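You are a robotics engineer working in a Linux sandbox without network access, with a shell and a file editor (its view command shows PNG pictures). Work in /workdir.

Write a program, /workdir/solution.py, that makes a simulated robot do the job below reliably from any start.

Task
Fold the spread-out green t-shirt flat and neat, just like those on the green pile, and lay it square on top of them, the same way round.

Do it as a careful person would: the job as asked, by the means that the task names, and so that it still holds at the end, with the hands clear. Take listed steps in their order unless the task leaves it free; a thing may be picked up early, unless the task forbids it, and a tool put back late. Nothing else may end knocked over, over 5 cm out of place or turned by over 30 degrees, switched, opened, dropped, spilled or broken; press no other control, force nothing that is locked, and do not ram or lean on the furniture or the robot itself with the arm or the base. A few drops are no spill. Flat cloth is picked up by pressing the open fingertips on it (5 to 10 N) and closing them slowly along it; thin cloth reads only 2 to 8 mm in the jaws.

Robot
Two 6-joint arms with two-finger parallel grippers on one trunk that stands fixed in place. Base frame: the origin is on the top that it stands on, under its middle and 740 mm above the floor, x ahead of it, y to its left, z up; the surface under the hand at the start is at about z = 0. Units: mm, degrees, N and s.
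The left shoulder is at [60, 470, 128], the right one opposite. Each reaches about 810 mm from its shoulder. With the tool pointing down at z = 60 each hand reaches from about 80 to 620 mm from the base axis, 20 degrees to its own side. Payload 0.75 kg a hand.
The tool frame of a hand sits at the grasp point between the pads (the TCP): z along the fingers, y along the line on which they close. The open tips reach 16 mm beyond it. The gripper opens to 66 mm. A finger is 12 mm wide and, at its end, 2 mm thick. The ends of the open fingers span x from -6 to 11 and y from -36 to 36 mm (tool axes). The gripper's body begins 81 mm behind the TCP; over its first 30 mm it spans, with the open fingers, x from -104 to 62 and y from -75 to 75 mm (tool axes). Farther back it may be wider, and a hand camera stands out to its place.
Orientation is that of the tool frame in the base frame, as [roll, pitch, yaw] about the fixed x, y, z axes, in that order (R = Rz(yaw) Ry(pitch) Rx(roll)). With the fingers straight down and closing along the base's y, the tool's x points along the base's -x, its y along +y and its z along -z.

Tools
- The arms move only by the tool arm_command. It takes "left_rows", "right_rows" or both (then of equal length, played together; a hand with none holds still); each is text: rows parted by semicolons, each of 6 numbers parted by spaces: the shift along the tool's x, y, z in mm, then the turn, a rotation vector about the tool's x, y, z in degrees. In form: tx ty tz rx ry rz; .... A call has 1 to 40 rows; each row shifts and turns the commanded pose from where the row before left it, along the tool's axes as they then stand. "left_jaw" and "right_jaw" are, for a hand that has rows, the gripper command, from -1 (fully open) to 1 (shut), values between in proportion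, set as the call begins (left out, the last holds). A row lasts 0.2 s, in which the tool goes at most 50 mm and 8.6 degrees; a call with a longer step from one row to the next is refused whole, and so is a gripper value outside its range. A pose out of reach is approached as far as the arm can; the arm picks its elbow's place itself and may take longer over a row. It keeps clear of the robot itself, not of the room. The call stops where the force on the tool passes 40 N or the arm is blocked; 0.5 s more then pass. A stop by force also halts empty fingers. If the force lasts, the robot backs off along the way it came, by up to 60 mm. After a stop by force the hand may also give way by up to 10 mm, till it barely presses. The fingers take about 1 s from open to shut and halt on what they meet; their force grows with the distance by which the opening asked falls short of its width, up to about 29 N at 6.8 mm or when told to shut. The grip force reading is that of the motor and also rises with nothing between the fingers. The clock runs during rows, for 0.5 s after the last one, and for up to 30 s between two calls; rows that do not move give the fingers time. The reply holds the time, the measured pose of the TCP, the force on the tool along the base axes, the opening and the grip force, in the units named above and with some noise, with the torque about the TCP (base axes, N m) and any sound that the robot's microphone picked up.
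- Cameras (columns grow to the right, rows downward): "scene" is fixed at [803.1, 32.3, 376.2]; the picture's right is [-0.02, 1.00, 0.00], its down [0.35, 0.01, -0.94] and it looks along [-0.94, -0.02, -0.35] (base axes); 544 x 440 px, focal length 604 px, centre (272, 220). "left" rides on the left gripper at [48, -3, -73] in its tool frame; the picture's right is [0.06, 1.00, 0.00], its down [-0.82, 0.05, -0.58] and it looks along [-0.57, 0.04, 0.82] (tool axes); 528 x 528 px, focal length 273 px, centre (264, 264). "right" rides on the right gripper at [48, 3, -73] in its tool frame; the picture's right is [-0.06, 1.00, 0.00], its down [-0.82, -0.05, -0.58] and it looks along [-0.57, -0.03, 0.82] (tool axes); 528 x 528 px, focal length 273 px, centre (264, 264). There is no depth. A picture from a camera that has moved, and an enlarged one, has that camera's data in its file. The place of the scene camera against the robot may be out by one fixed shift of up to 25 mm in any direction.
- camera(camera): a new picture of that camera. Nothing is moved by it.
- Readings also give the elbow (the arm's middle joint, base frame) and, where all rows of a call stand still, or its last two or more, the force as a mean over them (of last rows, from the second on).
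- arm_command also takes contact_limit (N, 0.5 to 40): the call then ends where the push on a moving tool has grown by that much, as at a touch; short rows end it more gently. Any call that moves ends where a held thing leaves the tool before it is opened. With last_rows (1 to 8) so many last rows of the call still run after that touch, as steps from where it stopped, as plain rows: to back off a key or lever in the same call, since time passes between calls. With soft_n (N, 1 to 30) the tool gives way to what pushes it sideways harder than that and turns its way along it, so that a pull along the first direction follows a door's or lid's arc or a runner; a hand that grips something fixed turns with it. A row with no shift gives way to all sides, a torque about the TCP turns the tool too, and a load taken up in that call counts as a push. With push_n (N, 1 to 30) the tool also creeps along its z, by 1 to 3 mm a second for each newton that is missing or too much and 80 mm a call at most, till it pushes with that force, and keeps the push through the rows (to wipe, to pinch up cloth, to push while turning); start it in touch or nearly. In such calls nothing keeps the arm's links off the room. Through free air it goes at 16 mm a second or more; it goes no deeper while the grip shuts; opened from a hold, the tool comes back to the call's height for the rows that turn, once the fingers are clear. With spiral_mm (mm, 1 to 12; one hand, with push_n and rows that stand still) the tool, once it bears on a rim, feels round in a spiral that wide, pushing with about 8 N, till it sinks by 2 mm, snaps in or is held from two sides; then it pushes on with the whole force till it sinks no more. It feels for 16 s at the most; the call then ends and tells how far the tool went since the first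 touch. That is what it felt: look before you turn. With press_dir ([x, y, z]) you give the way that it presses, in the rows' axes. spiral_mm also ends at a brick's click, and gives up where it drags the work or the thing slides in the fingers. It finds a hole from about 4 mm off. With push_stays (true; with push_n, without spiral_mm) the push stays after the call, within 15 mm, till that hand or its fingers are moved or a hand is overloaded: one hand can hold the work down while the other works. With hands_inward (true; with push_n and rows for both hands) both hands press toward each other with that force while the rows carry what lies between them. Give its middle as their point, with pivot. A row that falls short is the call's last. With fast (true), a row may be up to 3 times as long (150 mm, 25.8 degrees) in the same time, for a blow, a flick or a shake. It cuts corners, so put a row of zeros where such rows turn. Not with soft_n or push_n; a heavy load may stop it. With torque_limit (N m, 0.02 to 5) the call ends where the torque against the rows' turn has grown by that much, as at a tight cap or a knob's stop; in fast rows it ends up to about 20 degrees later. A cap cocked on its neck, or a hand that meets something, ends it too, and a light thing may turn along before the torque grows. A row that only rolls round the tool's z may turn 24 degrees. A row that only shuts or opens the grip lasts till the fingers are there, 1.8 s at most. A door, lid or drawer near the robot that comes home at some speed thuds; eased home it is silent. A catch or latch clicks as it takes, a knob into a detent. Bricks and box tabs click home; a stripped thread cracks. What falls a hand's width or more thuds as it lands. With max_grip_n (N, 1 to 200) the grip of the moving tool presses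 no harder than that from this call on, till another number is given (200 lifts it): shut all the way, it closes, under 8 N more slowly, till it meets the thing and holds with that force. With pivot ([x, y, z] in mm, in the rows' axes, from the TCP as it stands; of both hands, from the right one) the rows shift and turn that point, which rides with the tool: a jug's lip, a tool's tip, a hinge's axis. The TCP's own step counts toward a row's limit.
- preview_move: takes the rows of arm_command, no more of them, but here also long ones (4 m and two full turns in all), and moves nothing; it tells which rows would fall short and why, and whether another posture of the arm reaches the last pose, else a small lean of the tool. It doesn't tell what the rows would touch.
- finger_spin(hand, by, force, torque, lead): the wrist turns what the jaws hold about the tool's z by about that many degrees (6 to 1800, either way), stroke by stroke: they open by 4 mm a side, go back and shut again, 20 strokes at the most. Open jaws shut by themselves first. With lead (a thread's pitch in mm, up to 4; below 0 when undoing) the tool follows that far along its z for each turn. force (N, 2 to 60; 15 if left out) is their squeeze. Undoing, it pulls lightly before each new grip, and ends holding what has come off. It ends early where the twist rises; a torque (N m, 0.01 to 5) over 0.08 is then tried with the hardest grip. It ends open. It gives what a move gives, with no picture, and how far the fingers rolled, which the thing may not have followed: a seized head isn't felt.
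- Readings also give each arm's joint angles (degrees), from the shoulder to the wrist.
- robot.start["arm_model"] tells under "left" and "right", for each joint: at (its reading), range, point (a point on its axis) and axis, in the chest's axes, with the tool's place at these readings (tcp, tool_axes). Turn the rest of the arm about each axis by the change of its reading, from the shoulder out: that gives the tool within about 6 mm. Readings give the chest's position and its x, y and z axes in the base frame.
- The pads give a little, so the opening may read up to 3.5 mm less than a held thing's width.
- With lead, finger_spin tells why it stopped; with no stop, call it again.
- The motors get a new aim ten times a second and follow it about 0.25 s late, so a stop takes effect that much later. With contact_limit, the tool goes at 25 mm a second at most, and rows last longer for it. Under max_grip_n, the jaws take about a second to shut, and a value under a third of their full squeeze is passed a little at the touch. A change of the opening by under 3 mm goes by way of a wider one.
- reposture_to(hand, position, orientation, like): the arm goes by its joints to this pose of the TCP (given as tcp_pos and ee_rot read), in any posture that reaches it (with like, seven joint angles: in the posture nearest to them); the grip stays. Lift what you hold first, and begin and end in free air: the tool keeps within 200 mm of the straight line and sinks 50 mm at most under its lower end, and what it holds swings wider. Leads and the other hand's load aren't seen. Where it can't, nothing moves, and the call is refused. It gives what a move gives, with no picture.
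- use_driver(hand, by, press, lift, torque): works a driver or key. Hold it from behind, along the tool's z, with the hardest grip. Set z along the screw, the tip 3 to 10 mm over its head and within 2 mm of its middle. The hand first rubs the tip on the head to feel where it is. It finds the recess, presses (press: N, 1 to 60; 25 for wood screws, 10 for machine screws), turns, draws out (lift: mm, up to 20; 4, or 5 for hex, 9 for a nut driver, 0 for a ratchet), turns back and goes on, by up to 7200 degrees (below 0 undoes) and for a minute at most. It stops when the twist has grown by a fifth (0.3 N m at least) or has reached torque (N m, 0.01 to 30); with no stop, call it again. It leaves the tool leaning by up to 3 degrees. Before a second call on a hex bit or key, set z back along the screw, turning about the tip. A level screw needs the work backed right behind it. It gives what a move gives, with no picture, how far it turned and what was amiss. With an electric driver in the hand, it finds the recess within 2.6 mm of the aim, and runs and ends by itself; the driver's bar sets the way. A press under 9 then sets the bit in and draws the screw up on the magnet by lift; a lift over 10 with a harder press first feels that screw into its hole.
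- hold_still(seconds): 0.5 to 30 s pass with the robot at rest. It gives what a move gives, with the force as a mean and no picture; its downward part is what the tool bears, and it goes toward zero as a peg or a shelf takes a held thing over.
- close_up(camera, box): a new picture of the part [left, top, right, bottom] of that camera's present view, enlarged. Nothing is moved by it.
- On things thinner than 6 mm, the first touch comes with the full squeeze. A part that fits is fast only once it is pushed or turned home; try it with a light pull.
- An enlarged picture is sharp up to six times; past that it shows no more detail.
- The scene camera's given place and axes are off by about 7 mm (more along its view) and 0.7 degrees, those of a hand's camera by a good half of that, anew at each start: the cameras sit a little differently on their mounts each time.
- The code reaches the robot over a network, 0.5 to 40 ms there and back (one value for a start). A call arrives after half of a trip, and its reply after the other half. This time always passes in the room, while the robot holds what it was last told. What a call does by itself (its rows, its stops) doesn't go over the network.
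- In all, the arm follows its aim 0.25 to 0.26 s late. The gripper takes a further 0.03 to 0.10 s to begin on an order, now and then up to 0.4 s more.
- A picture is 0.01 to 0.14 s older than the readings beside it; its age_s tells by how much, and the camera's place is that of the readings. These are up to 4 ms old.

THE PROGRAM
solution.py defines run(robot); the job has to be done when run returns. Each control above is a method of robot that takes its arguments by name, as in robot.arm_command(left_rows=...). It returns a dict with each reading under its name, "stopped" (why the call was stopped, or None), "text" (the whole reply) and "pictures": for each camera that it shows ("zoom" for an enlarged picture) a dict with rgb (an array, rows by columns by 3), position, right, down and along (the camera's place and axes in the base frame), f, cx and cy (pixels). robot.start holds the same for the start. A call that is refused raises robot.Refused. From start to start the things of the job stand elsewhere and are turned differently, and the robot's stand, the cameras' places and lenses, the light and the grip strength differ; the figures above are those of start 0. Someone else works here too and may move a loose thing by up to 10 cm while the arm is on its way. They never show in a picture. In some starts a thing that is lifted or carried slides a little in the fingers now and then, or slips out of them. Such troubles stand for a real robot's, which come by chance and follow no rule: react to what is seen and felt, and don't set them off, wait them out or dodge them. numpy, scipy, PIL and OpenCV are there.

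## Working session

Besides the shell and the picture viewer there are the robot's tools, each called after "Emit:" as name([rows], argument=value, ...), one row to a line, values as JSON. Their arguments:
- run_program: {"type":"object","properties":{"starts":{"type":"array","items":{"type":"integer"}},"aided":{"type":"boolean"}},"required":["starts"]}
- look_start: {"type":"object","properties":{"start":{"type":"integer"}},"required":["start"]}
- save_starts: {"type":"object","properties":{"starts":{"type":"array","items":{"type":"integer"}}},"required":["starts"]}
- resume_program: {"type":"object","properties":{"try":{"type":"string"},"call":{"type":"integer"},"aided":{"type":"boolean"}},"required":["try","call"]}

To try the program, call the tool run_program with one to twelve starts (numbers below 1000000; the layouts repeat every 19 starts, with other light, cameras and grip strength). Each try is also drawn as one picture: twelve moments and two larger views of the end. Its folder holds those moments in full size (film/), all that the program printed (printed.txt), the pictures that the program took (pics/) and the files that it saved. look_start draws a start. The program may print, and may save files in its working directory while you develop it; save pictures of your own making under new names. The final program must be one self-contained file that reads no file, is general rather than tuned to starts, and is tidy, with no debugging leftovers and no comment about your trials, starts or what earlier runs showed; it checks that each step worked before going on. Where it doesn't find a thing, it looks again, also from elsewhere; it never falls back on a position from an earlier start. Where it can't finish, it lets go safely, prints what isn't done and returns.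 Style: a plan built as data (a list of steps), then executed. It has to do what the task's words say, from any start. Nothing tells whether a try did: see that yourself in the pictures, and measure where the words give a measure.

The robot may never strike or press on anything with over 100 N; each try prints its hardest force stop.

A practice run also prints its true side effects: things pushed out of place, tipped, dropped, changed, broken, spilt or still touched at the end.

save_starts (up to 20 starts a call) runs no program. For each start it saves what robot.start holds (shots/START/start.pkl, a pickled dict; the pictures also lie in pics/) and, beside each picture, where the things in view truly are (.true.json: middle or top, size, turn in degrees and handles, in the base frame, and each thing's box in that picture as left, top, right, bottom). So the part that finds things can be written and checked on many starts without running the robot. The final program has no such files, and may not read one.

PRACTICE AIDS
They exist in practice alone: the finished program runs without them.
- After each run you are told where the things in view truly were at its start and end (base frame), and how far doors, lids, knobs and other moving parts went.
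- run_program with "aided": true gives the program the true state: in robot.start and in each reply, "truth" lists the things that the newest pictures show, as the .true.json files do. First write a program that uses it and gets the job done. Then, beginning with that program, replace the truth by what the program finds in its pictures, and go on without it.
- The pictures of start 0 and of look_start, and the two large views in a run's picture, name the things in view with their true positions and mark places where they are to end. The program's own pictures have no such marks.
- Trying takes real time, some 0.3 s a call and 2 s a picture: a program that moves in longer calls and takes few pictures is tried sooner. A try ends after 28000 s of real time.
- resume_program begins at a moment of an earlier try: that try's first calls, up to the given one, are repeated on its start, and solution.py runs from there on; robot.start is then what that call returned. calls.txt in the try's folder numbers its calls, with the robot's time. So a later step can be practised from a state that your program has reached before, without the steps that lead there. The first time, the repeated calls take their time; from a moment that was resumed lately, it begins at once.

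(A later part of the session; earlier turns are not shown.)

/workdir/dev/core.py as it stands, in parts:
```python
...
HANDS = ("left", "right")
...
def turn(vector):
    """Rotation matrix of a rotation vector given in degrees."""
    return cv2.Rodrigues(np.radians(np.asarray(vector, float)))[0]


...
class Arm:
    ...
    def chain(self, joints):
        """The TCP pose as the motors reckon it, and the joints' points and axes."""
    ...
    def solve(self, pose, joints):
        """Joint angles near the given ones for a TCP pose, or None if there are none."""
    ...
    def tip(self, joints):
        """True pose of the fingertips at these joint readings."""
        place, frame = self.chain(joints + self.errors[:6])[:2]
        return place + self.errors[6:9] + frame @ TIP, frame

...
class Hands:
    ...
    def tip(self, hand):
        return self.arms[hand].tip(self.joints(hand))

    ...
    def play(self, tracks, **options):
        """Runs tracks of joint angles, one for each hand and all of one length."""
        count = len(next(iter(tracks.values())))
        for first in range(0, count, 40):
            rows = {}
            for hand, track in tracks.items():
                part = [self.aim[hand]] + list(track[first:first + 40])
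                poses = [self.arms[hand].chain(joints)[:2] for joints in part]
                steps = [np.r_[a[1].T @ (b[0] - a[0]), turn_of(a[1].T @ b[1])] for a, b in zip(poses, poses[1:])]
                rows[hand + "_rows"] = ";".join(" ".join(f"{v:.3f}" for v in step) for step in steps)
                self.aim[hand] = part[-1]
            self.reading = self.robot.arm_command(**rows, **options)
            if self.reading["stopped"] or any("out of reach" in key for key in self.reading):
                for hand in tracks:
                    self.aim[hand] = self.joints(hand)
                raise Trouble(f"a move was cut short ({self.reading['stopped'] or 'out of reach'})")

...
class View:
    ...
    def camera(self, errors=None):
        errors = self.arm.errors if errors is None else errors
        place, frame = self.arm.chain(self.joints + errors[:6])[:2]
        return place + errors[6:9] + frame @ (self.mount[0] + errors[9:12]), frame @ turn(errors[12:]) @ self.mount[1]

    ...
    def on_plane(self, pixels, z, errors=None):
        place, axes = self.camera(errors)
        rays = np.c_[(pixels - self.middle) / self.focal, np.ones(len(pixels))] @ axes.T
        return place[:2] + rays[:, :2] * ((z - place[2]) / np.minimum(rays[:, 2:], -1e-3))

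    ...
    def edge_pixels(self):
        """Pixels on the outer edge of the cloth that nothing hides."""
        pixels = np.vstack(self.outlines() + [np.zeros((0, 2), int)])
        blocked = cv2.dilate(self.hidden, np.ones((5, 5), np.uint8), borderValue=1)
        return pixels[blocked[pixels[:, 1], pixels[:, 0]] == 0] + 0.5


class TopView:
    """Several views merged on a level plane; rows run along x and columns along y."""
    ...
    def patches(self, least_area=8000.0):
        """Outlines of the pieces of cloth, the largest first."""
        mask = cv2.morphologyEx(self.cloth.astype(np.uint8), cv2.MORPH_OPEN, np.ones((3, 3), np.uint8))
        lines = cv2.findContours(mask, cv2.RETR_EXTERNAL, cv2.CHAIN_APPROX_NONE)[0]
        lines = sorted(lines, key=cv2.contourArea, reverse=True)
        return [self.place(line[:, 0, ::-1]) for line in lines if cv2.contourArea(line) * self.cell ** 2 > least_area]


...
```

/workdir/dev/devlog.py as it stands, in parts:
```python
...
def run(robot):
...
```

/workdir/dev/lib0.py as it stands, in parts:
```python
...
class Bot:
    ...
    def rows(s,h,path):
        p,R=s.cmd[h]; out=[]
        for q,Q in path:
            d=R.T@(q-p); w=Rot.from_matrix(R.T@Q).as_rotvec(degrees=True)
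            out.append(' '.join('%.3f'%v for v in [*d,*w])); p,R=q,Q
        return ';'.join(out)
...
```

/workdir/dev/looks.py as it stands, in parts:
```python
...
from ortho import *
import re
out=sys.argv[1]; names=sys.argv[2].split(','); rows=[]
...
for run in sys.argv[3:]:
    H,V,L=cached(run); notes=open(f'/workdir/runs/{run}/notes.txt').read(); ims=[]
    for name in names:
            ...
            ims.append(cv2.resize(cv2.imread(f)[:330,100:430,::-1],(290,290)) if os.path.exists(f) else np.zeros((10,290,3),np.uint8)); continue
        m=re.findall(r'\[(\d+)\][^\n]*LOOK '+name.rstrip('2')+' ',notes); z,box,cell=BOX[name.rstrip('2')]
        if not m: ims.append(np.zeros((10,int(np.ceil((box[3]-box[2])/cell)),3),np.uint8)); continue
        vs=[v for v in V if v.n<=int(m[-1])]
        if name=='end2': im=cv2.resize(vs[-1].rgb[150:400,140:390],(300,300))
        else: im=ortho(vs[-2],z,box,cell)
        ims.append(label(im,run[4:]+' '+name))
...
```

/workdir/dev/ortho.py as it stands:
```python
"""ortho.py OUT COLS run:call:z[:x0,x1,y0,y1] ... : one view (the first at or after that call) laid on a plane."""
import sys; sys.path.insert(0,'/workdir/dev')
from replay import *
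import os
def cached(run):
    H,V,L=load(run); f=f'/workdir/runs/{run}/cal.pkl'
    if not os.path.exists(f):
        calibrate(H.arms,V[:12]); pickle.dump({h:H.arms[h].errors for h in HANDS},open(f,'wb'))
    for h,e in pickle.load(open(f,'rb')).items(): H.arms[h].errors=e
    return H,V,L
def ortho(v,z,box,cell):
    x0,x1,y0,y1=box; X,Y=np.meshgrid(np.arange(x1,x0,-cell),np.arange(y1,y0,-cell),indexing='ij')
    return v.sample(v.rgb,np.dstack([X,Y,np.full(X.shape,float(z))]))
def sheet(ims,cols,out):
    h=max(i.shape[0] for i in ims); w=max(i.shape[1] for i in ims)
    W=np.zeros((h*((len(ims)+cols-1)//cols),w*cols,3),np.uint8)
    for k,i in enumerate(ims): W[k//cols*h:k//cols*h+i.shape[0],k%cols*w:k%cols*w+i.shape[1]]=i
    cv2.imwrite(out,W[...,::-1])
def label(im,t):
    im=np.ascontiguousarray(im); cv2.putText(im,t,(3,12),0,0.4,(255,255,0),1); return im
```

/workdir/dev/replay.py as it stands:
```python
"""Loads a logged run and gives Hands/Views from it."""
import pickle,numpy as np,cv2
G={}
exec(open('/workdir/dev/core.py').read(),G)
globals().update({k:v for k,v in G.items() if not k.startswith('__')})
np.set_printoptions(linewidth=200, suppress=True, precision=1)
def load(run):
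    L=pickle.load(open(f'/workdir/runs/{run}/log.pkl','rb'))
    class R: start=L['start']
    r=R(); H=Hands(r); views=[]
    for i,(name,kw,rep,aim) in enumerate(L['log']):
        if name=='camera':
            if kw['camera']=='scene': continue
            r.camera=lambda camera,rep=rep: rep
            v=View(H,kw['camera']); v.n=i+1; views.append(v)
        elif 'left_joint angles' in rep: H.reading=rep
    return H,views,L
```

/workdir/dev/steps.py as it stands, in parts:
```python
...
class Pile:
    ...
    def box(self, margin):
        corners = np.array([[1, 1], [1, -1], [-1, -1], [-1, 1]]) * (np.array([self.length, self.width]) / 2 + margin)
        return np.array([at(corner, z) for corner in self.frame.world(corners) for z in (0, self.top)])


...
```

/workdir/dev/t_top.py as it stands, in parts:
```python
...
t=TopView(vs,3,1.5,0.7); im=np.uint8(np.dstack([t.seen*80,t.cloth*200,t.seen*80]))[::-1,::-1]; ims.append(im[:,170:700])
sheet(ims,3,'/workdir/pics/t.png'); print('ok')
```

Emit:
run_program(starts=[0,1,2,3,4,5,7,8,9,10,11,12])

```text
start 0: the program ran to its end; ended at 194 s after 115 calls; force stops 0; side effects: none; picture: runs/012_start0/film.png
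truly, at the start (base frame, mm): green t-shirt middle [319.0, 12.0, 2.0], its own corners (two of the hem, then the upper outer ends) [[81.0, 170.0, 2.0], [94.0, -163.0, 2.0], [443.0, -235.0, 3.0], [424.0, 269.0, 3.0]], the middle of its top edge [522.0, 20.0, 2.0], 100% lying open; folded green t-shirt middle [374.0, 409.0, 52.0], turned 90.0 degrees; folded green t-shirt middle [368.0, 415.0, 31.0], turned 91.0 degrees; folded green t-shirt middle [365.0, 411.0, 10.0], turned 89.0 degrees
truly, at the end (base frame, mm): green t-shirt middle [391.0, 412.0, 81.0], its own corners (two of the hem, then the upper outer ends) [[345.0, 410.0, 64.0], [306.0, 475.0, 73.0], [356.0, 331.0, 63.0], [393.0, 448.0, 99.0]], the middle of its top edge [267.0, 401.0, 64.0], 24% lying open; folded green t-shirt middle [375.0, 409.0, 52.0], turned 90.0 degrees; folded green t-shirt middle [368.0, 415.0, 31.0], turned 91.0 degrees; folded green t-shirt middle [365.0, 411.0, 10.0], turned 89.0 degrees

start 1: the program ran to its end; ended at 160 s after 98 calls; force stops 0; side effects: none; picture: runs/012_start1/film.png
truly, at the start (base frame, mm): green t-shirt middle [282.0, 20.0, 2.0], its own corners (two of the hem, then the upper outer ends) [[21.0, 135.0, 2.0], [90.0, -190.0, 2.0], [446.0, -203.0, 3.0], [342.0, 291.0, 3.0]], the middle of its top edge [481.0, 62.0, 2.0], 100% lying open; folded green t-shirt middle [374.0, 459.0, 52.0], turned 90.0 degrees; folded green t-shirt middle [368.0, 465.0, 31.0], turned 91.0 degrees; folded green t-shirt middle [365.0, 461.0, 10.0], turned 89.0 degrees
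truly, at the end (base frame, mm): green t-shirt middle [168.0, -7.0, 17.0], its own corners (two of the hem, then the upper outer ends) [[69.0, 19.0, 24.0], [74.0, -69.0, 23.0], [169.0, 49.0, 20.0], [187.0, -14.0, 22.0]], the middle of its top edge [55.0, -3.0, 2.0], 23% lying open
TROUBLE lay the shirt on the pile the shirt has been moved

start 2: the program ran to its end; ended at 163 s after 98 calls; force stops 0; side effects: none; picture: runs/012_start2/film.png
truly, at the start (base frame, mm): green t-shirt middle [284.0, -69.0, 2.0], its own corners (two of the hem, then the upper outer ends) [[53.0, 99.0, 2.0], [52.0, -234.0, 2.0], [397.0, -322.0, 3.0], [400.0, 183.0, 3.0]], the middle of its top edge [487.0, -70.0, 2.0], 100% lying open; folded green t-shirt middle [324.0, 359.0, 52.0], turned 90.0 degrees; folded green t-shirt middle [318.0, 365.0, 31.0], turned 91.0 degrees; folded green t-shirt middle [315.0, 361.0, 10.0], turned 89.0 degrees
truly, at the end (base frame, mm): green t-shirt middle [159.0, -5.0, 16.0], its own corners (two of the hem, then the upper outer ends) [[56.0, 29.0, 10.0], [69.0, -37.0, 16.0], [149.0, 49.0, 19.0], [163.0, -26.0, 21.0]], the middle of its top edge [47.0, 3.0, 2.0], 23% lying open; folded green t-shirt middle [324.0, 359.0, 52.0], turned 90.0 degrees; folded green t-shirt middle [315.0, 361.0, 10.0], turned 89.0 degrees; folded green t-shirt middle [318.0, 365.0, 31.0], turned 91.0 degrees
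TROUBLE lay the shirt on the pile the shirt has been moved

start 3: the program ran to its end; ended at 122 s after 77 calls; force stops 0; side effects: none; picture: runs/012_start3/film.png
truly, at the start (base frame, mm): green t-shirt middle [264.0, 73.0, 2.0], its own corners (two of the hem, then the upper outer ends) [[13.0, 209.0, 2.0], [56.0, -122.0, 2.0], [410.0, -163.0, 3.0], [346.0, 338.0, 3.0]], the middle of its top edge [465.0, 98.0, 2.0], 100% lying open; folded green t-shirt middle [324.0, 509.0, 52.0], turned 90.0 degrees; folded green t-shirt middle [318.0, 515.0, 31.0], turned 91.0 degrees; folded green t-shirt middle [315.0, 511.0, 10.0], turned 89.0 degrees
truly, at the end (base frame, mm): green t-shirt middle [238.0, 9.0, 10.0], its own corners (two of the hem, then the upper outer ends) [[460.0, 43.0, 20.0], [456.0, -23.0, 27.0], [161.0, 78.0, 22.0], [159.0, -18.0, 23.0]], the middle of its top edge [49.0, -7.0, 2.0], 40% lying open
TROUBLE fold the hem up the shirt has been moved

start 4: the program ran to its end; ended at 163 s after 98 calls; force stops 0; side effects: none; picture: runs/012_start4/film.png
truly, at the start (base frame, mm): green t-shirt middle [320.0, 83.0, 2.0], its own corners (two of the hem, then the upper outer ends) [[71.0, 221.0, 2.0], [110.0, -110.0, 2.0], [464.0, -154.0, 3.0], [404.0, 347.0, 3.0]], the middle of its top edge [522.0, 107.0, 2.0], 100% lying open; folded green t-shirt middle [374.0, 509.0, 52.0], turned 90.0 degrees; folded green t-shirt middle [368.0, 515.0, 31.0], turned 91.0 degrees; folded green t-shirt middle [365.0, 511.0, 10.0], turned 89.0 degrees
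truly, at the end (base frame, mm): green t-shirt middle [162.0, -4.0, 15.0], its own corners (two of the hem, then the upper outer ends) [[37.0, 24.0, 2.0], [53.0, -33.0, 9.0], [164.0, 53.0, 16.0], [190.0, -26.0, 16.0]], the middle of its top edge [62.0, 1.0, 2.0], 23% lying open
TROUBLE lay the shirt on the pile the shirt has been moved

start 5: the program ran to its end; ended at 63 s after 44 calls; force stops 0; side effects: none; picture: runs/012_start5/film.png
truly, at the start (base frame, mm): green t-shirt middle [316.0, -49.0, 2.0], its own corners (two of the hem, then the upper outer ends) [[90.0, 124.0, 2.0], [79.0, -208.0, 2.0], [423.0, -305.0, 3.0], [439.0, 199.0, 3.0]], the middle of its top edge [519.0, -56.0, 2.0], 100% lying open; folded green t-shirt middle [374.0, 359.0, 52.0], turned 90.0 degrees; folded green t-shirt middle [368.0, 365.0, 31.0], turned 91.0 degrees; folded green t-shirt middle [365.0, 361.0, 10.0], turned 89.0 degrees
truly, at the end (base frame, mm): green t-shirt middle [235.0, -1.0, 3.0], its own corners (two of the hem, then the upper outer ends) [[462.0, 165.0, 2.0], [453.0, -165.0, 2.0], [112.0, -219.0, 2.0], [129.0, 243.0, 13.0]], the middle of its top edge [43.0, -4.0, 2.0], 98% lying open; folded green t-shirt middle [374.0, 359.0, 52.0], turned 90.0 degrees; folded green t-shirt middle [368.0, 365.0, 31.0], turned 91.0 degrees; folded green t-shirt middle [365.0, 361.0, 10.0], turned 89.0 degrees
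TROUBLE fold the left side in the shirt has been moved

start 7: the program ran to its end; ended at 63 s after 44 calls; force stops 0; side effects: none; picture: runs/012_start7/film.png
truly, at the start (base frame, mm): green t-shirt middle [297.0, -35.0, 2.0], its own corners (two of the hem, then the upper outer ends) [[64.0, 130.0, 2.0], [67.0, -203.0, 2.0], [414.0, -286.0, 3.0], [410.0, 218.0, 3.0]], the middle of its top edge [500.0, -33.0, 2.0], 100% lying open; folded green t-shirt middle [324.0, 409.0, 52.0], turned 90.0 degrees; folded green t-shirt middle [318.0, 415.0, 31.0], turned 91.0 degrees; folded green t-shirt middle [315.0, 411.0, 10.0], turned 89.0 degrees
truly, at the end (base frame, mm): green t-shirt middle [238.0, 2.0, 3.0], its own corners (two of the hem, then the upper outer ends) [[466.0, 166.0, 2.0], [455.0, -163.0, 9.0], [137.0, -243.0, 8.0], [131.0, 247.0, 13.0]], the middle of its top edge [45.0, 0.0, 2.0], 99% lying open; folded green t-shirt middle [324.0, 409.0, 52.0], turned 90.0 degrees; folded green t-shirt middle [318.0, 415.0, 31.0], turned 91.0 degrees; folded green t-shirt middle [315.0, 411.0, 10.0], turned 89.0 degrees
TROUBLE fold the left side in the shirt has been moved

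start 8: the program ran to its end; ended at 165 s after 99 calls; force stops 0; side effects: none; picture: runs/012_start8/film.png
truly, at the start (base frame, mm): green t-shirt middle [314.0, -54.0, 2.0], its own corners (two of the hem, then the upper outer ends) [[71.0, 96.0, 2.0], [95.0, -236.0, 2.0], [447.0, -297.0, 3.0], [411.0, 206.0, 3.0]], the middle of its top edge [516.0, -39.0, 2.0], 100% lying open; folded green t-shirt middle [374.0, 409.0, 52.0], turned 90.0 degrees; folded green t-shirt middle [368.0, 415.0, 31.0], turned 91.0 degrees; folded green t-shirt middle [365.0, 411.0, 10.0], turned 89.0 degrees
truly, at the end (base frame, mm): green t-shirt middle [158.0, 1.0, 15.0], its own corners (two of the hem, then the upper outer ends) [[73.0, 22.0, 43.0], [77.0, -53.0, 14.0], [139.0, 79.0, 2.0], [167.0, -63.0, 12.0]], the middle of its top edge [54.0, -2.0, 2.0], 22% lying open; folded green t-shirt middle [374.0, 409.0, 52.0], turned 90.0 degrees; folded green t-shirt middle [365.0, 411.0, 10.0], turned 89.0 degrees; folded green t-shirt middle [368.0, 415.0, 31.0], turned 91.0 degrees
TROUBLE lay the shirt on the pile the shirt has been moved

start 9: the program ran to its end; ended at 195 s after 115 calls; force stops 0; side effects: none; picture: runs/012_start9/film.png
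truly, at the start (base frame, mm): green t-shirt middle [324.0, -100.0, 2.0], its own corners (two of the hem, then the upper outer ends) [[108.0, 87.0, 2.0], [79.0, -245.0, 2.0], [415.0, -361.0, 3.0], [459.0, 141.0, 3.0]], the middle of its top edge [526.0, -118.0, 2.0], 100% lying open; folded green t-shirt middle [374.0, 309.0, 52.0], turned 90.0 degrees; folded green t-shirt middle [368.0, 315.0, 31.0], turned 91.0 degrees; folded green t-shirt middle [365.0, 311.0, 10.0], turned 89.0 degrees
truly, at the end (base frame, mm): green t-shirt middle [390.0, 316.0, 82.0], its own corners (two of the hem, then the upper outer ends) [[330.0, 267.0, 64.0], [293.0, 337.0, 67.0], [390.0, 270.0, 85.0], [364.0, 357.0, 84.0]], the middle of its top edge [269.0, 333.0, 68.0], 22% lying open; folded green t-shirt middle [374.0, 309.0, 52.0], turned 90.0 degrees; folded green t-shirt middle [368.0, 315.0, 31.0], turned 91.0 degrees; folded green t-shirt middle [365.0, 311.0, 10.0], turned 89.0 degrees

start 10: the program ran to its end; ended at 122 s after 78 calls; force stops 0; side effects: none; picture: runs/012_start10/film.png
truly, at the start (base frame, mm): green t-shirt middle [297.0, 20.0, 2.0], its own corners (two of the hem, then the upper outer ends) [[61.0, 180.0, 2.0], [71.0, -153.0, 2.0], [419.0, -229.0, 3.0], [404.0, 276.0, 3.0]], the middle of its top edge [500.0, 26.0, 2.0], 100% lying open; folded green t-shirt middle [374.0, 409.0, 52.0], turned 90.0 degrees; folded green t-shirt middle [368.0, 415.0, 31.0], turned 91.0 degrees; folded green t-shirt middle [365.0, 411.0, 10.0], turned 89.0 degrees
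truly, at the end (base frame, mm): green t-shirt middle [231.0, -5.0, 11.0], its own corners (two of the hem, then the upper outer ends) [[450.0, -3.0, 20.0], [437.0, -30.0, 32.0], [162.0, 43.0, 40.0], [167.0, -16.0, 15.0]], the middle of its top edge [42.0, -8.0, 2.0], 35% lying open; folded green t-shirt middle [374.0, 409.0, 52.0], turned 90.0 degrees; folded green t-shirt middle [365.0, 411.0, 10.0], turned 89.0 degrees; folded green t-shirt middle [368.0, 415.0, 31.0], turned 91.0 degrees
TROUBLE fold the hem up the shirt has been moved

start 11: the program ran to its end; ended at 197 s after 115 calls; force stops 0; side effects: none; picture: runs/012_start11/film.png
truly, at the start (base frame, mm): green t-shirt middle [301.0, -2.0, 2.0], its own corners (two of the hem, then the upper outer ends) [[55.0, 141.0, 2.0], [87.0, -190.0, 2.0], [439.0, -243.0, 3.0], [391.0, 260.0, 3.0]], the middle of its top edge [503.0, 17.0, 2.0], 100% lying open; folded green t-shirt middle [374.0, 409.0, 52.0], turned 90.0 degrees; folded green t-shirt middle [368.0, 415.0, 31.0], turned 91.0 degrees; folded green t-shirt middle [365.0, 411.0, 10.0], turned 89.0 degrees
truly, at the end (base frame, mm): green t-shirt middle [391.0, 414.0, 83.0], its own corners (two of the hem, then the upper outer ends) [[356.0, 399.0, 73.0], [345.0, 468.0, 64.0], [365.0, 320.0, 68.0], [389.0, 447.0, 93.0]], the middle of its top edge [271.0, 396.0, 68.0], 22% lying open; folded green t-shirt middle [375.0, 409.0, 52.0], turned 90.0 degrees; folded green t-shirt middle [368.0, 415.0, 31.0], turned 91.0 degrees; folded green t-shirt middle [365.0, 411.0, 10.0], turned 89.0 degrees

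start 12: the program ran to its end; ended at 200 s after 114 calls; force stops 0; side effects: none; picture: runs/012_start12/film.png
truly, at the start (base frame, mm): green t-shirt middle [290.0, -15.0, 2.0], its own corners (two of the hem, then the upper outer ends) [[74.0, 172.0, 2.0], [45.0, -160.0, 2.0], [382.0, -276.0, 3.0], [426.0, 227.0, 3.0]], the middle of its top edge [492.0, -32.0, 2.0], 100% lying open; folded green t-shirt middle [374.0, 409.0, 52.0], turned 90.0 degrees; folded green t-shirt middle [368.0, 415.0, 31.0], turned 91.0 degrees; folded green t-shirt middle [365.0, 411.0, 10.0], turned 89.0 degrees
truly, at the end (base frame, mm): green t-shirt middle [394.0, 415.0, 82.0], its own corners (two of the hem, then the upper outer ends) [[323.0, 376.0, 65.0], [315.0, 461.0, 68.0], [382.0, 351.0, 89.0], [387.0, 458.0, 93.0]], the middle of its top edge [276.0, 414.0, 69.0], 22% lying open; folded green t-shirt middle [375.0, 409.0, 52.0], turned 90.0 degrees; folded green t-shirt middle [368.0, 415.0, 31.0], turned 91.0 degrees; folded green t-shirt middle [365.0, 411.0, 10.0], turned 89.0 degrees
```

```bash
cd /workdir; for s in 0 1 2 3 4 5 7 8 9 10 11 12; do echo "== $s $(head -1 runs/012_start$s/notes.txt | cut -c7-) $(grep -h sighted runs/012_start$s/notes.txt | awk '{printf "%s/%s ", $7,$9}')"; grep -h -E "pile|face down|END" runs/012_start$s/notes.txt | cut -c1-120; done
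python3 - <<'EOF'
p='/workdir/dev/ortho.py'; s=open(p).read()
s=s.replace("    if not os.path.exists(f):","    if 'errors' in L:\n        for h,e in L['errors'].items(): H.arms[h].errors=e\n        return H,V,L\n    if not os.path.exists(f):")
open(p,'w').write(s)
p='/workdir/dev/looks.py'; s=open(p).read()
s=s.replace("else: im=ortho(vs[-2],z,box,cell)","""elif name=='end':
            c=json.load(open(glob.glob(f'/workdir/shots/{int(run.split("start")[1])%19}/pics/000_scene.true.json')[0]))['things'][1]['centre']
            im=ortho(vs[-2],z,(c[0]-145,c[0]+145,c[1]-135,c[1]+135),cell); cv2.rectangle(im,(int((135-94.5)/cell),int((145-114.5)/cell)),(int((135+94.5)/cell),int((145+114.5)/cell)),(255,0,0),1)
        else: im=ortho(vs[-2],z,box,cell)""").replace("import re","import re,json,glob")
open(p,'w').write(s)
EOF
python3 dev/looks.py a flipped,side0,side1,bundle,end 012_start0 012_start9 012_start11 012_start12 012_start1 012_start2
```

```text
== 0 {'v': 27, 'taut': 4}  2.3/-0.1 1.3/-0.2 3.9/-3.9 5.8/-3.0 5.8/-5.9 10.6/-2.0 4.7/-6.4 4.6/-3.5 12.7/-4.3 
[22] pile [382.9 408.3] 1.7 221 183 56.0 
[41] face down [44.1 0.6] 0.5 body [29.4 1.3] size [430.9 471.2] miss [4.5 13.5 15.4] 
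[59] face down [45.1 5.9] 1.9 body [35.8 22.7] size [426.5 317.6] miss [3.6 12. 13.9] 
[97] pile [383.1 408.5] 0.9 220 183 56.0 
[115] END height 46.0 print shift [-21.5 -11.9] 
== 1 {'v': 22, 'taut': 8}  1.0/-0.3 2.5/-2.4 4.6/-3.9 8.0/-0.0 7.1/-6.8 11.3/-1.1 6.2/-8.2 5.5/-2.4 16.9/-4.0 
[22] pile [371.3 458.5] 0.9 217 184 55.0 
[41] face down [39.4 3.2] -0.4 body [34.6 2.7] size [432.6 463.5] miss [6.3 9.8 13.5] 
[58] face down [36.2 -0.2] 0.7 body [40.9 5.2] size [424.7 313.1] miss [17.2 32.4 118.1] 
[96] pile [371.3 459.3] 0.9 217 183 55.0 
== 2 {'v': 32, 'taut': 4}  2.5/-1.4 1.1/-0.5 4.8/-4.6 9.0/-1.8 7.8/-8.1 8.5/-1.7 9.3/-9.4 6.1/-6.2 15.7/-6.3 
[22] pile [331.6 359.5] 0.9 219 181 57.0 
[41] face down [40.8 9.1] -1.9 body [28.8 -0. ] size [436.7 485. ] miss [6.1 13.5 17.9] 
[58] face down [44.2 0.5] 2.1 body [47.9 16.4] size [420. 302.4] miss [12.9 41.7 123.1] 
[96] pile [331.8 358.8] 0.0 218 182 58.0 
== 3 {'v': 27, 'taut': 8}  1.6/-0.1 2.9/0.7 5.4/-5.1 4.7/-7.5 3.5/-4.3 10.3/2.2 63.1/-5.8 
[22] pile [325.7 509.9] 1.5 217 180 60.0 
[41] face down [43.8 -1.4] 0.7 body [29.4 8.3] size [428.1 474.2] miss [7.2 12.6 16.9] 
[58] face down [46.1 6.8] 1.3 body [36.7 24.1] size [429.3 330.9] miss [3.5 13.2 15.3] 
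== 4 {'v': 22, 'taut': 4}  2.7/2.9 1.0/0.8 7.7/-7.6 8.7/-0.4 7.9/-7.4 6.7/2.2 12.0/-5.4 8.8/-6.3 21.0/-6.1 
[22] pile [382.5 506.7] 0.9 219 181 59.0 
[41] face down [41.3 3.1] 1.7 body [33.8 11.5] size [441.2 460.4] miss [5.5 17. 20.1] 
[58] face down [41.9 0.4] 3.0 body [43.4 4.5] size [432.3 307.6] miss [15. 25.1 108.8] 
[96] pile [382.8 507.2] 0.0 220 184 54.0 
== 5 {'v': 32, 'taut': 8}  2.8/-0.4 1.8/-1.3 4.0/-4.0 19.5/-0.5 
[22] pile [384.6 353. ] 0.9 217 180 61.0 
[41] face down [41.3 5.6] -2.3 body [26.3 -5.9] size [431.2 470. ] miss [6.7 15.8 19.8] 
== 7 {'v': 22, 'taut': 8}  1.6/-1.3 1.8/-1.5 3.5/-3.3 18.0/-2.1 
[22] pile [330.7 406. ] 0.9 217 181 58.0 
[41] face down [40.2 0.6] -0.1 body [35.9 -4.7] size [428.9 492. ] miss [6.2 10.7 16.8] 
== 8 {'v': 32, 'taut': 4}  1.4/-0.6 1.1/-0.2 4.2/-3.4 8.1/-7.2 6.9/-6.7 11.9/-2.1 5.1/-6.7 4.8/-5.0 14.2/-2.0 
[22] pile [384.6 404.2] 0.6 217 181 55.0 
[41] face down [43.5 -0.7] 1.2 body [33.4 0.4] size [432.4 477.2] miss [6.6 10.1 13.6] 
[59] face down [45. 9.3] 2.3 body [37.3 20.3] size [430.6 317.5] miss [2.8 10.4 12. ] 
[97] pile [385. 403.8] 0.0 219 182 56.0 
== 9 {'v': 27, 'taut': 8}  1.9/-0.4 1.4/-0.1 3.4/-3.1 9.1/-5.5 11.5/-11.7 4.2/-2.5 4.0/-1.6 6.5/-1.9 7.5/-4.2 
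[22] pile [380.3 311.6] 1.6 219 182 56.0 
[41] face down [44. -10.] -0.2 body [38. -15.5] size [435.2 496.5] miss [5.4 8.9 10.9] 
[59] face down [46.8 1.3] 1.7 body [32.3 6.5] size [426.6 331.3] miss [3.5 10.5 14.3] 
[97] pile [379.3 311.4] 1.1 219 180 57.0 
[115] END height 49.0 print shift [-17. 23.5] 
== 10 {'v': 22, 'taut': 4}  0.8/0.4 0.6/0.3 9.4/-9.3 4.9/0.9 4.3/-4.4 4.0/-3.2 6.3/-3.3 18.7/-1.3 
[22] pile [374.8 410.1] 2.2 225 186 48.0 
[41] face down [44.6 -0.9] -1.4 body [39.8 -10.3] size [436.3 465.9] miss [8.5 13.7 19.7] 
[58] face down [43.3 -5.9] 2.8 body [48.9 5.1] size [433.6 288.9] miss [14.1 54.7 116.3] 
== 11 {'v': 32, 'taut': 8}  2.3/-0.1 3.2/-0.0 4.1/-4.1 3.0/-1.0 6.4/-8.5 6.9/-2.4 4.2/-1.9 6.6/-5.9 9.7/-2.1 
[22] pile [374.3 410.9] 0.9 220 182 57.0 
[41] face down [42.6 -0.2] 0.8 body [32.5 -2.2] size [435.1 496.6] miss [5.2 8.7 11.7] 
[59] face down [37.6 11.3] -0.2 body [44.2 1.4] size [427.6 312.9] miss [18. 59.9 108.8] 
[97] pile [374.3 411.3] 0.9 220 183 56.0 
[115] END height 52.0 print shift [-19.7 -13.6] 
== 12 {'v': 27, 'taut': 4}  2.0/2.6 3.2/-3.0 5.6/-4.6 11.8/0.2 7.5/-7.3 9.7/-3.6 7.3/-1.5 8.9/-8.6 9.3/-5.4 
[22] pile [377.6 412.2] 1.7 226 188 45.0 
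[41] face down [43.6 1.9] 0.9 body [36.6 4. ] size [436.6 478.7] miss [6.2 10.1 12.5] 
[58] face down [43.9 0.8] 3.9 body [35.7 17.4] size [431. 314.2] miss [2. 12.2 13.7] 
[96] pile [377.6 412.8] 1.7 226 187 46.0 
[114] END height 49.0 print shift [-18.9 8.7] 
ok
```

View /workdir/pics/a.png

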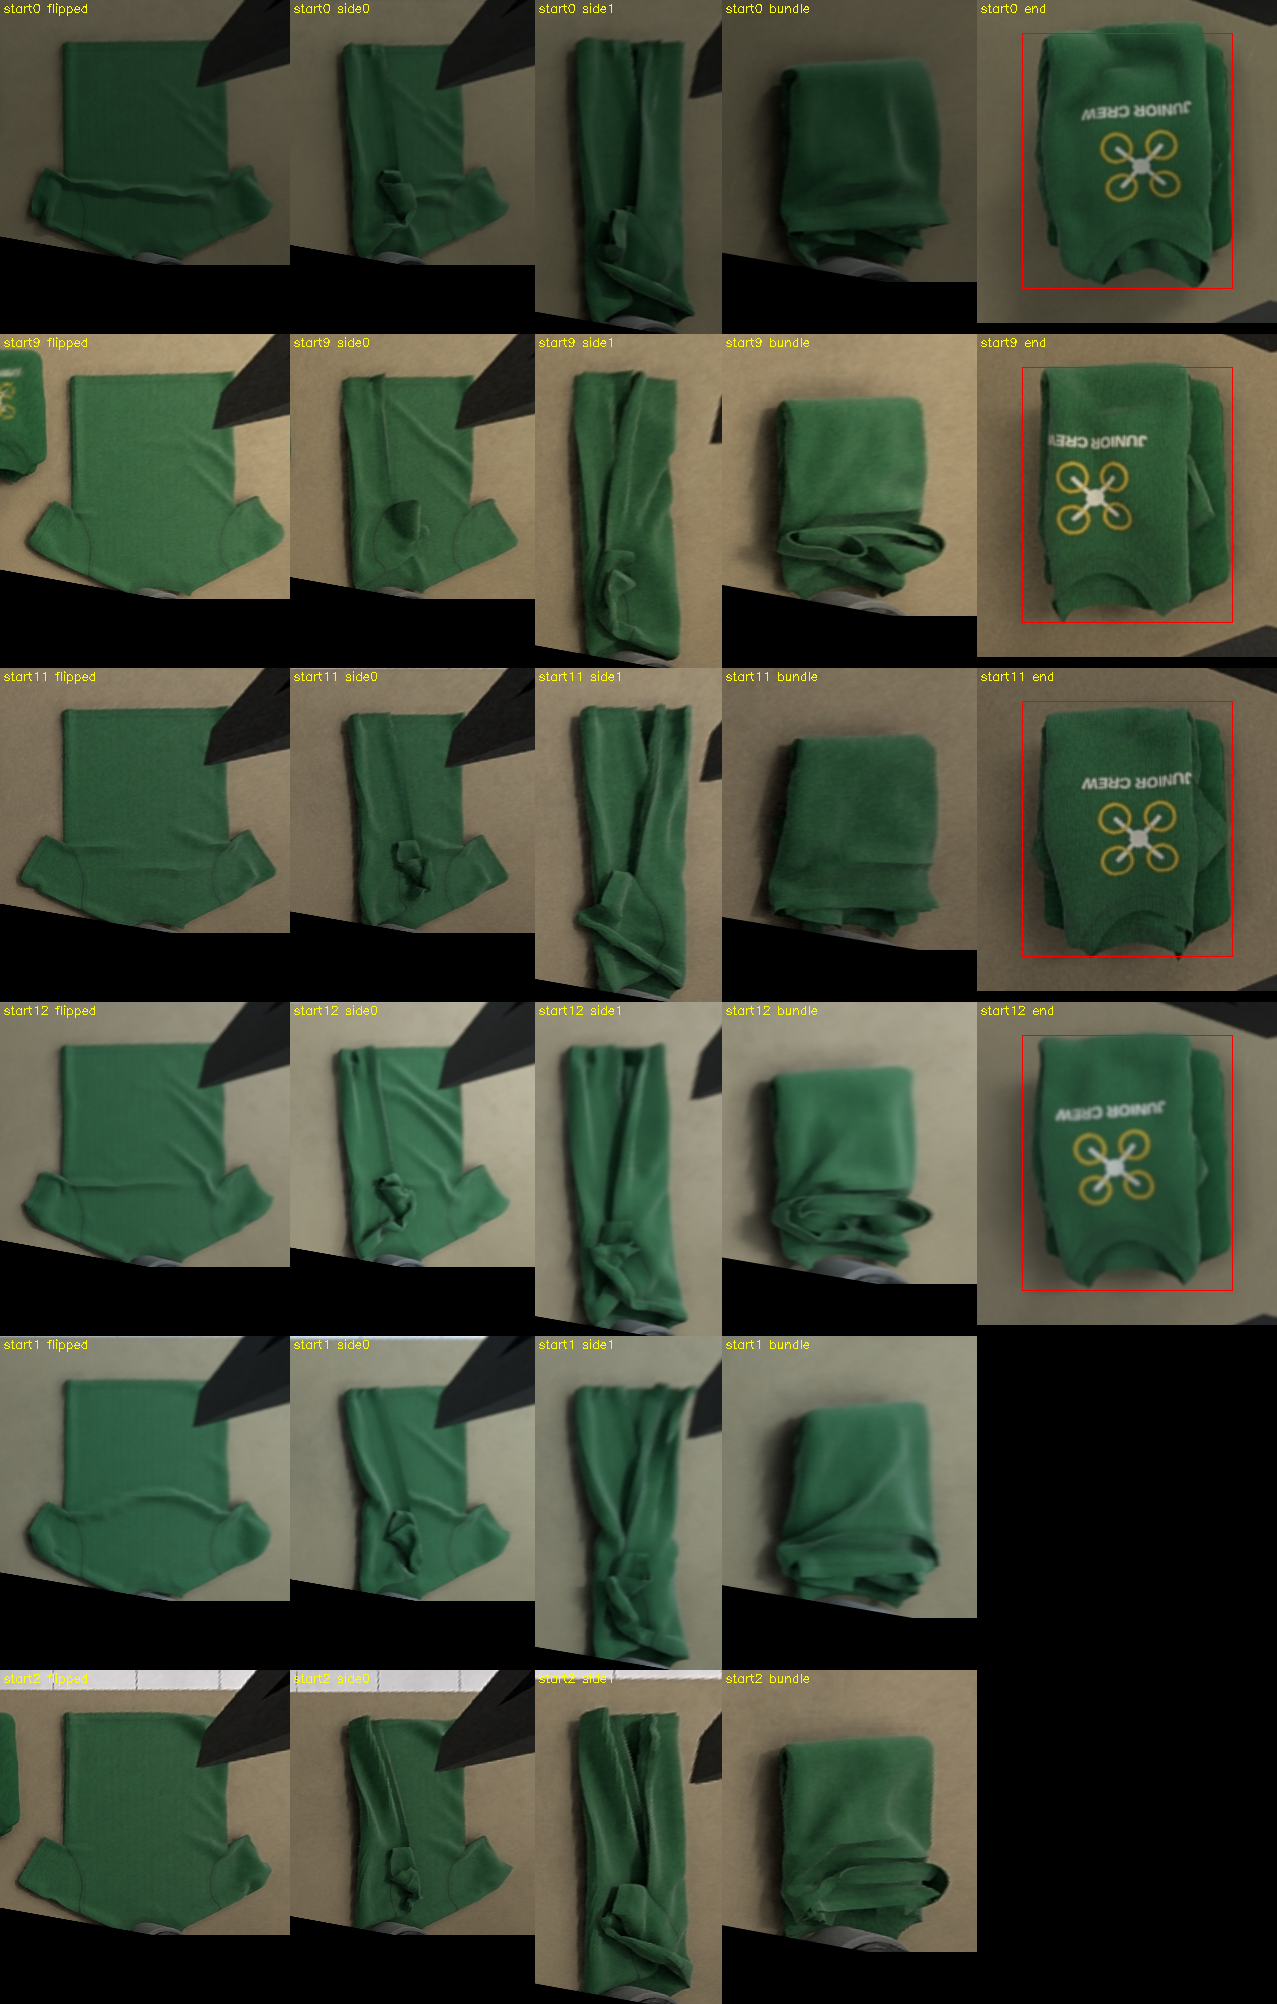

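```bash
cd /workdir; sed -n '13,40p' runs/012_start11/notes.txt | cut -c1-190; for s in 0 1 2 3 4 8 9 10 12; do grep -h edges runs/012_start$s/notes.txt | head -2| tail -1 | cut -c1-140; done; python3 dev/looks.py a flipped,side0,side1,bundle,end 011_start23 010_start42
```

```text
[44] sighted right n 416 miss 3.0 shift -1.0 
[46] hover t=66.1 real=329 | l [450. 162.1 11.7] aim [451.9 162.9 13.5] Fz 2.6 w 36.0 | r [122.8 212.2 9.4] aim [122.6 216.2 16. ] Fz 2.4 w 38.0 
[47] pressed t=68.0 real=349 | l [451.7 161.1 3.8] aim [451.9 162.9 13.5] Fz 12.9 w 35.8 | r [124.2 224.7 2.1] aim [122.6 216.2 16. ] Fz 5.5 w 38.1 
[48] pressed t=69.7 real=375 | l [451.6 161.2 3.9] aim [451.9 162.9 13.5] Fz 8.2 w 35.8 | r [125.1 228.6 2.3] aim [122.6 216.2 16. ] Fz 7.4 w 38.1 
[49] shut t=71.3 real=398 | l [449. 157.7 3.7] aim [451.9 162.9 13.5] Fz 9.8 w 2.3 | r [137.8 229.6 2.2] aim [122.6 216.2 16. ] Fz 9.8 w 2.9 
[51] down t=76.6 real=481 | l [447.4 51.6 12.1] aim [453.1 51.9 19. ] Fz 1.9 w 2.0 | r [143.9 -33.3 12.2] aim [141.8 -36.4 19. ] Fz 4.5 w 2.7 
[59] LOOK side0 t=90.3 real=545 
[59] face down [37.6 11.3] -0.2 body [44.2 1.4] size [427.6 312.9] miss [18. 59.9 108.8] 
[59] edges [[45, 51, 50, 49, 50, 50, 56, 61, 64, 70], [139, 210, 233, 208, 152, 152, 152, 150, 149, 149]] 
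[61] sighted right n 308 miss 6.4 shift -8.5 
[62] sighted left n 399 miss 6.9 shift -2.4 
[64] hover t=97.4 real=562 | l [122.6 -199.6 4. ] aim [125. -204.7 16. ] Fz 1.0 w 37.8 | r [443.2 -138.4 10.6] aim [443.9 -142.7 16. ] Fz 3.6 w 36.0 
[65] pressed t=99.2 real=584 | l [124.5 -210.1 3.7] aim [125. -204.7 16. ] Fz 8.1 w 37.8 | r [444.4 -137.8 4.5] aim [443.9 -142.7 16. ] Fz 11.4 w 35.8 
[66] shut t=100.7 real=604 | l [137.3 -210.6 3.6] aim [125. -204.7 16. ] Fz 8.2 w 2.9 | r [442.5 -132.6 4.6] aim [443.9 -142.7 16. ] Fz 9.5 w 2.2 
[68] down t=105.9 real=679 | l [138.2 43. 8.7] aim [138.3 42.1 19. ] Fz 3.9 w 2.9 | r [444. -43.5 11.1] aim [444.7 -44.1 19. ] Fz 2.0 w 2.1 
[76] LOOK side1 t=119.4 real=734 
[76] edges [[33, 39, 64, 40, 41, 44, 49, 54, 57, 60], [70, 72, 71, 77, 79, 82, 82, 83, 86, 87]] 
[78] sighted left n 260 miss 4.2 shift -1.9 
[79] sighted right n 241 miss 6.6 shift -5.9 
[81] hover t=125.0 real=746 | l [462.1 53.4 13. ] aim [464.3 54.7 19. ] Fz 3.7 w 42.0 | r [464.1 -65.5 14.4] aim [464. -69.2 19. ] Fz 3.7 w 41.7 
[82] pressed t=126.7 real=766 | l [465.1 50.6 9.3] aim [464.3 54.7 19. ] Fz 9.6 w 42.1 | r [467.2 -62.8 10. ] aim [464. -69.2 19. ] Fz 9.8 w 41.9 
[83] shut t=128.7 real=793 | l [462. 43. 9.4] aim [464.3 54.7 19. ] Fz 10.0 w 2.7 | r [464.2 -56.2 10. ] aim [464. -69.2 19. ] Fz 10.6 w 2.9 
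[85] down t=135.4 real=878 | l [102.1 63.6 27.9] aim [103.5 64.2 29. ] Fz 3.7 w 2.7 | r [103.7 -73.4 31.9] aim [103.1 -75.8 29. ] Fz 3.4 w 2.7 
[93] LOOK bundle t=147.6 real=927 
[93] bundle u 11 225 edges [[71, 74, 69, 65, 68, 59, 53, 50, 47], [99, 96, 90, 90, 86, 82, 80, 80, 79]] 
[97] pile [374.3 411.3] 0.9 220 183 56.0 
[99] sighted left n 428 miss 9.7 shift -2.1 
[101] hover t=162.9 real=960 | l [251.8 -3.3 21. ] aim [252.8 -4.8 25. ] Fz 3.8 w 60.1 
[76] edges [[54, 56, 53, 53, 55, 58, 58, 58, 57, 57], [81, 83, 81, 82, 82, 88, 91, 94, 95, 95]] 
[75] edges [[53, 51, 51, 49, 42, 54, 64, 69, 72, 73], [61, 61, 60, 58, 63, 69, 70, 70, 75, 77]] 
[75] edges [[62, 59, 56, 55, 52, 50, 53, 58, 58, 55], [79, 82, 81, 81, 82, 84, 84, 85, 87, 88]] 
[75] edges [[61, 61, 62, 61, 63, 67, 69, 71, 76, 78], [56, 59, 63, 67, 66, 68, 68, 70, 71, 72]] 
[75] edges [[57, 57, 56, 52, 52, 54, 56, 59, 60, 59], [81, 86, 87, 85, 88, 89, 89, 90, 89, 87]] 
[76] edges [[52, 55, 54, 53, 53, 54, 54, 56, 54, 52], [84, 84, 81, 82, 84, 85, 87, 89, 92, 92]] 
[76] edges [[59, 60, 62, 60, 61, 60, 62, 64, 66, 64], [54, 51, 52, 52, 51, 54, 57, 56, 68, 77]] 
[75] edges [[52, 51, 49, 52, 48, 46, 46, 45, 47, 46], [52, 51, 50, 51, 51, 54, 61, 67, 74, 76]] 
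[75] edges [[62, 62, 61, 62, 60, 61, 61, 60, 58, 54], [66, 69, 68, 68, 69, 72, 72, 73, 76, 77]] 
ok
```

View /workdir/pics/a.png

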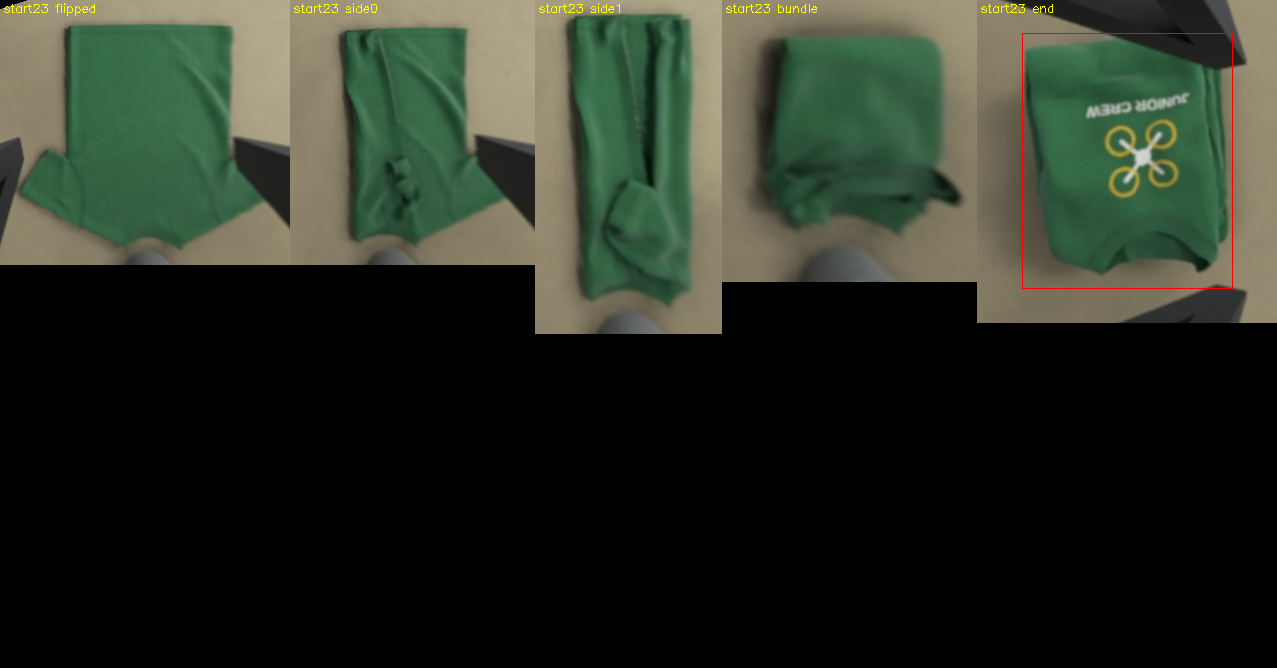

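```bash
cd /workdir; cat > dev/overlay.py <<'EOF'
"""overlay.py name z run... : the outlines of each view of a look, and the merged one."""
import sys; sys.path.insert(0,'/workdir/dev')
from ortho import *
import re
name,z=sys.argv[1],float(sys.argv[2]); ims=[]; box=(10,540,-280,280) if name=='flipped' else (10,540,-150,150); cell=1.0 if name!='flipped' else 1.1
for run in sys.argv[3:]:
    H,V,L=cached(run); n=int(re.findall(r'\[(\d+)\][^\n]*LOOK '+name+' ',open(f'/workdir/runs/{run}/notes.txt').read())[-1])
    vs=[v for v in V if v.n<=n][-4:]; im=np.ascontiguousarray(ortho(vs[0],z,box,cell))
    def draw(P,c):
        for p in P: cv2.circle(im,(int((box[3]-p[1])/cell),int((box[1]-p[0])/cell)),0,c,-1)
    for v,c in zip(vs,[(255,0,0),(0,0,255),(255,255,0),(0,255,255)]): draw(v.on_plane(v.edge_pixels(),z),c)
    draw(TopView(vs,z,1.5,0.7).patches()[0],(255,255,255))
    ims.append(label(im,run)); print(run,[v.camera()[0].round() for v in vs])
sheet(ims,len(ims),'/workdir/pics/t.png'); print('ok')
EOF
python3 dev/overlay.py side1 6 012_start11 012_start0 012_start9 012_start12 012_start1
```

```text
012_start11 [array([437., 343., 452.]), array([ 437., -342.,  451.]), array([151., 381., 450.]), array([ 153., -373.,  449.])]
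012_start0 [array([439., 349., 450.]), array([ 440., -347.,  457.]), array([148., 381., 450.]), array([ 145., -382.,  451.])]
012_start9 [array([436., 344., 458.]), array([ 435., -344.,  462.]), array([151., 386., 452.]), array([ 149., -380.,  455.])]
012_start12 [array([443., 348., 452.]), array([ 439., -349.,  465.]), array([145., 382., 452.]), array([ 146., -385.,  459.])]
012_start1 [array([434., 348., 453.]), array([ 433., -346.,  461.]), array([150., 381., 453.]), array([ 150., -379.,  458.])]
ok
```

View /workdir/pics/t.png

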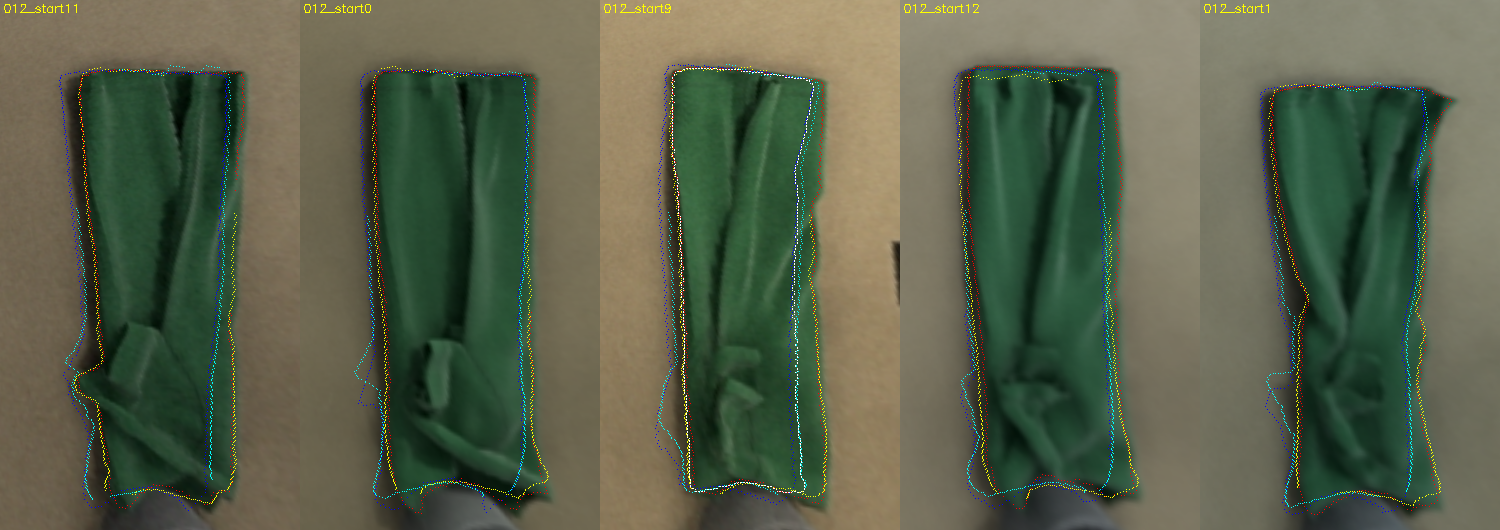

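```bash
cd /workdir; ls runs/011_start23 runs/012_start11; cat > dev/path.py <<'EOF'
"""path.py run first last : the aimed and reached tips of calls."""
import sys; sys.path.insert(0,'/workdir/dev')
from ortho import *
H,V,L=cached(sys.argv[1]); a,b=int(sys.argv[2]),int(sys.argv[3]); aim=None
for i,(name,kw,rep,am) in enumerate(L['log']):
    if name!='arm_command': continue
    if a<=i+1<=b:
        H.reading=rep; print(i+1,{k:round(v,2) for k,v in kw.items() if 'rows' not in k})
        for h in HANDS:
            if h+'_rows' not in kw: continue
            p,R=H.arms[h].chain(am[h])[:2]; rows=[np.array([float(v) for v in x.split()]) for x in kw[h+'_rows'].split(';')]; P=[]
            for r in rows[::-1]:
                P.append(H.arms[h].tip(H.arms[h].solve((p,R),am[h]))[0]); R=R@turn(r[3:]).T; p=p-R@r[:3]
            print('  ',h[0],' '.join(str(tuple(int(v) for v in q.round())).replace(' ','') for q in P[::-1][::max(1,len(P)//9)]),'->',H.tip(h)[0].round())
EOF
python3 dev/path.py 011_start23 40 42; python3 dev/path.py 012_start11 50 53
```

```text
runs/011_start23:
cal.pkl
calls.txt
film
film.png
hang.png
log.pkl
notes.txt
pics
printed.txt
s3b.png
solution.py

runs/012_start11:
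calls.txt
film
film.png
log.pkl
notes.txt
pics
printed.txt
solution.py
40 {}
   l (489,147,10) (488,137,24) (488,126,39) (488,116,50) (488,105,58) (488,94,61) (488,84,57) (489,73,50) (489,62,39) (489,54,26) -> [485.  53.  12.]
   r (170,220,18) (173,199,51) (173,171,83) (172,143,108) (172,114,125) (171,86,128) (171,58,118) (170,29,98) (170,1,69) (170,-21,37) -> [171. -26.   8.]
41 {'left_jaw': 0.27, 'right_jaw': 0.27}
   l (489,51,19) -> [485.  52.  11.]
   r (169,-29,19) -> [169. -27.   7.]
42 {}
   l (489,43,39) (489,43,64) (489,43,89) -> [486.  47.  61.]
   r (169,-37,39) (169,-37,64) (169,-37,89) -> [167. -39.  69.]
50 {}
   l (451,157,10) (449,151,17) (449,147,23) (450,142,29) (450,137,34) (450,133,40) (450,128,46) -> [448. 133.  37.]
   r (132,220,18) (138,214,38) (138,202,52) (138,190,66) (139,179,81) (139,167,95) (139,155,109) -> [137. 156.  78.]
51 {}
   l (450,122,50) (451,116,54) (451,111,59) (451,105,63) (451,99,61) (452,93,59) (452,87,58) (452,82,56) (452,76,50) (452,70,45) (453,64,39) (453,58,34) (453,55,26) (453,52,19) -> [447.  52.  12.]
   r (139,140,119) (139,126,128) (140,111,137) (140,97,147) (140,82,141) (140,67,135) (140,53,129) (141,38,123) (141,23,107) (141,9,91) (141,-6,75) (142,-20,59) (142,-28,39) (142,-36,19) -> [144. -33.  12.]
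52 {'left_jaw': 0.27, 'right_jaw': 0.27}
   l (453,52,19) -> [450.  54.  11.]
   r (142,-36,19) -> [142. -36.   9.]
53 {}
   l (453,44,41) (453,44,70) (453,44,99) -> [451.  48.  70.]
   r (142,-44,41) (142,-44,70) (142,-44,99) -> [141. -47.  79.]
```

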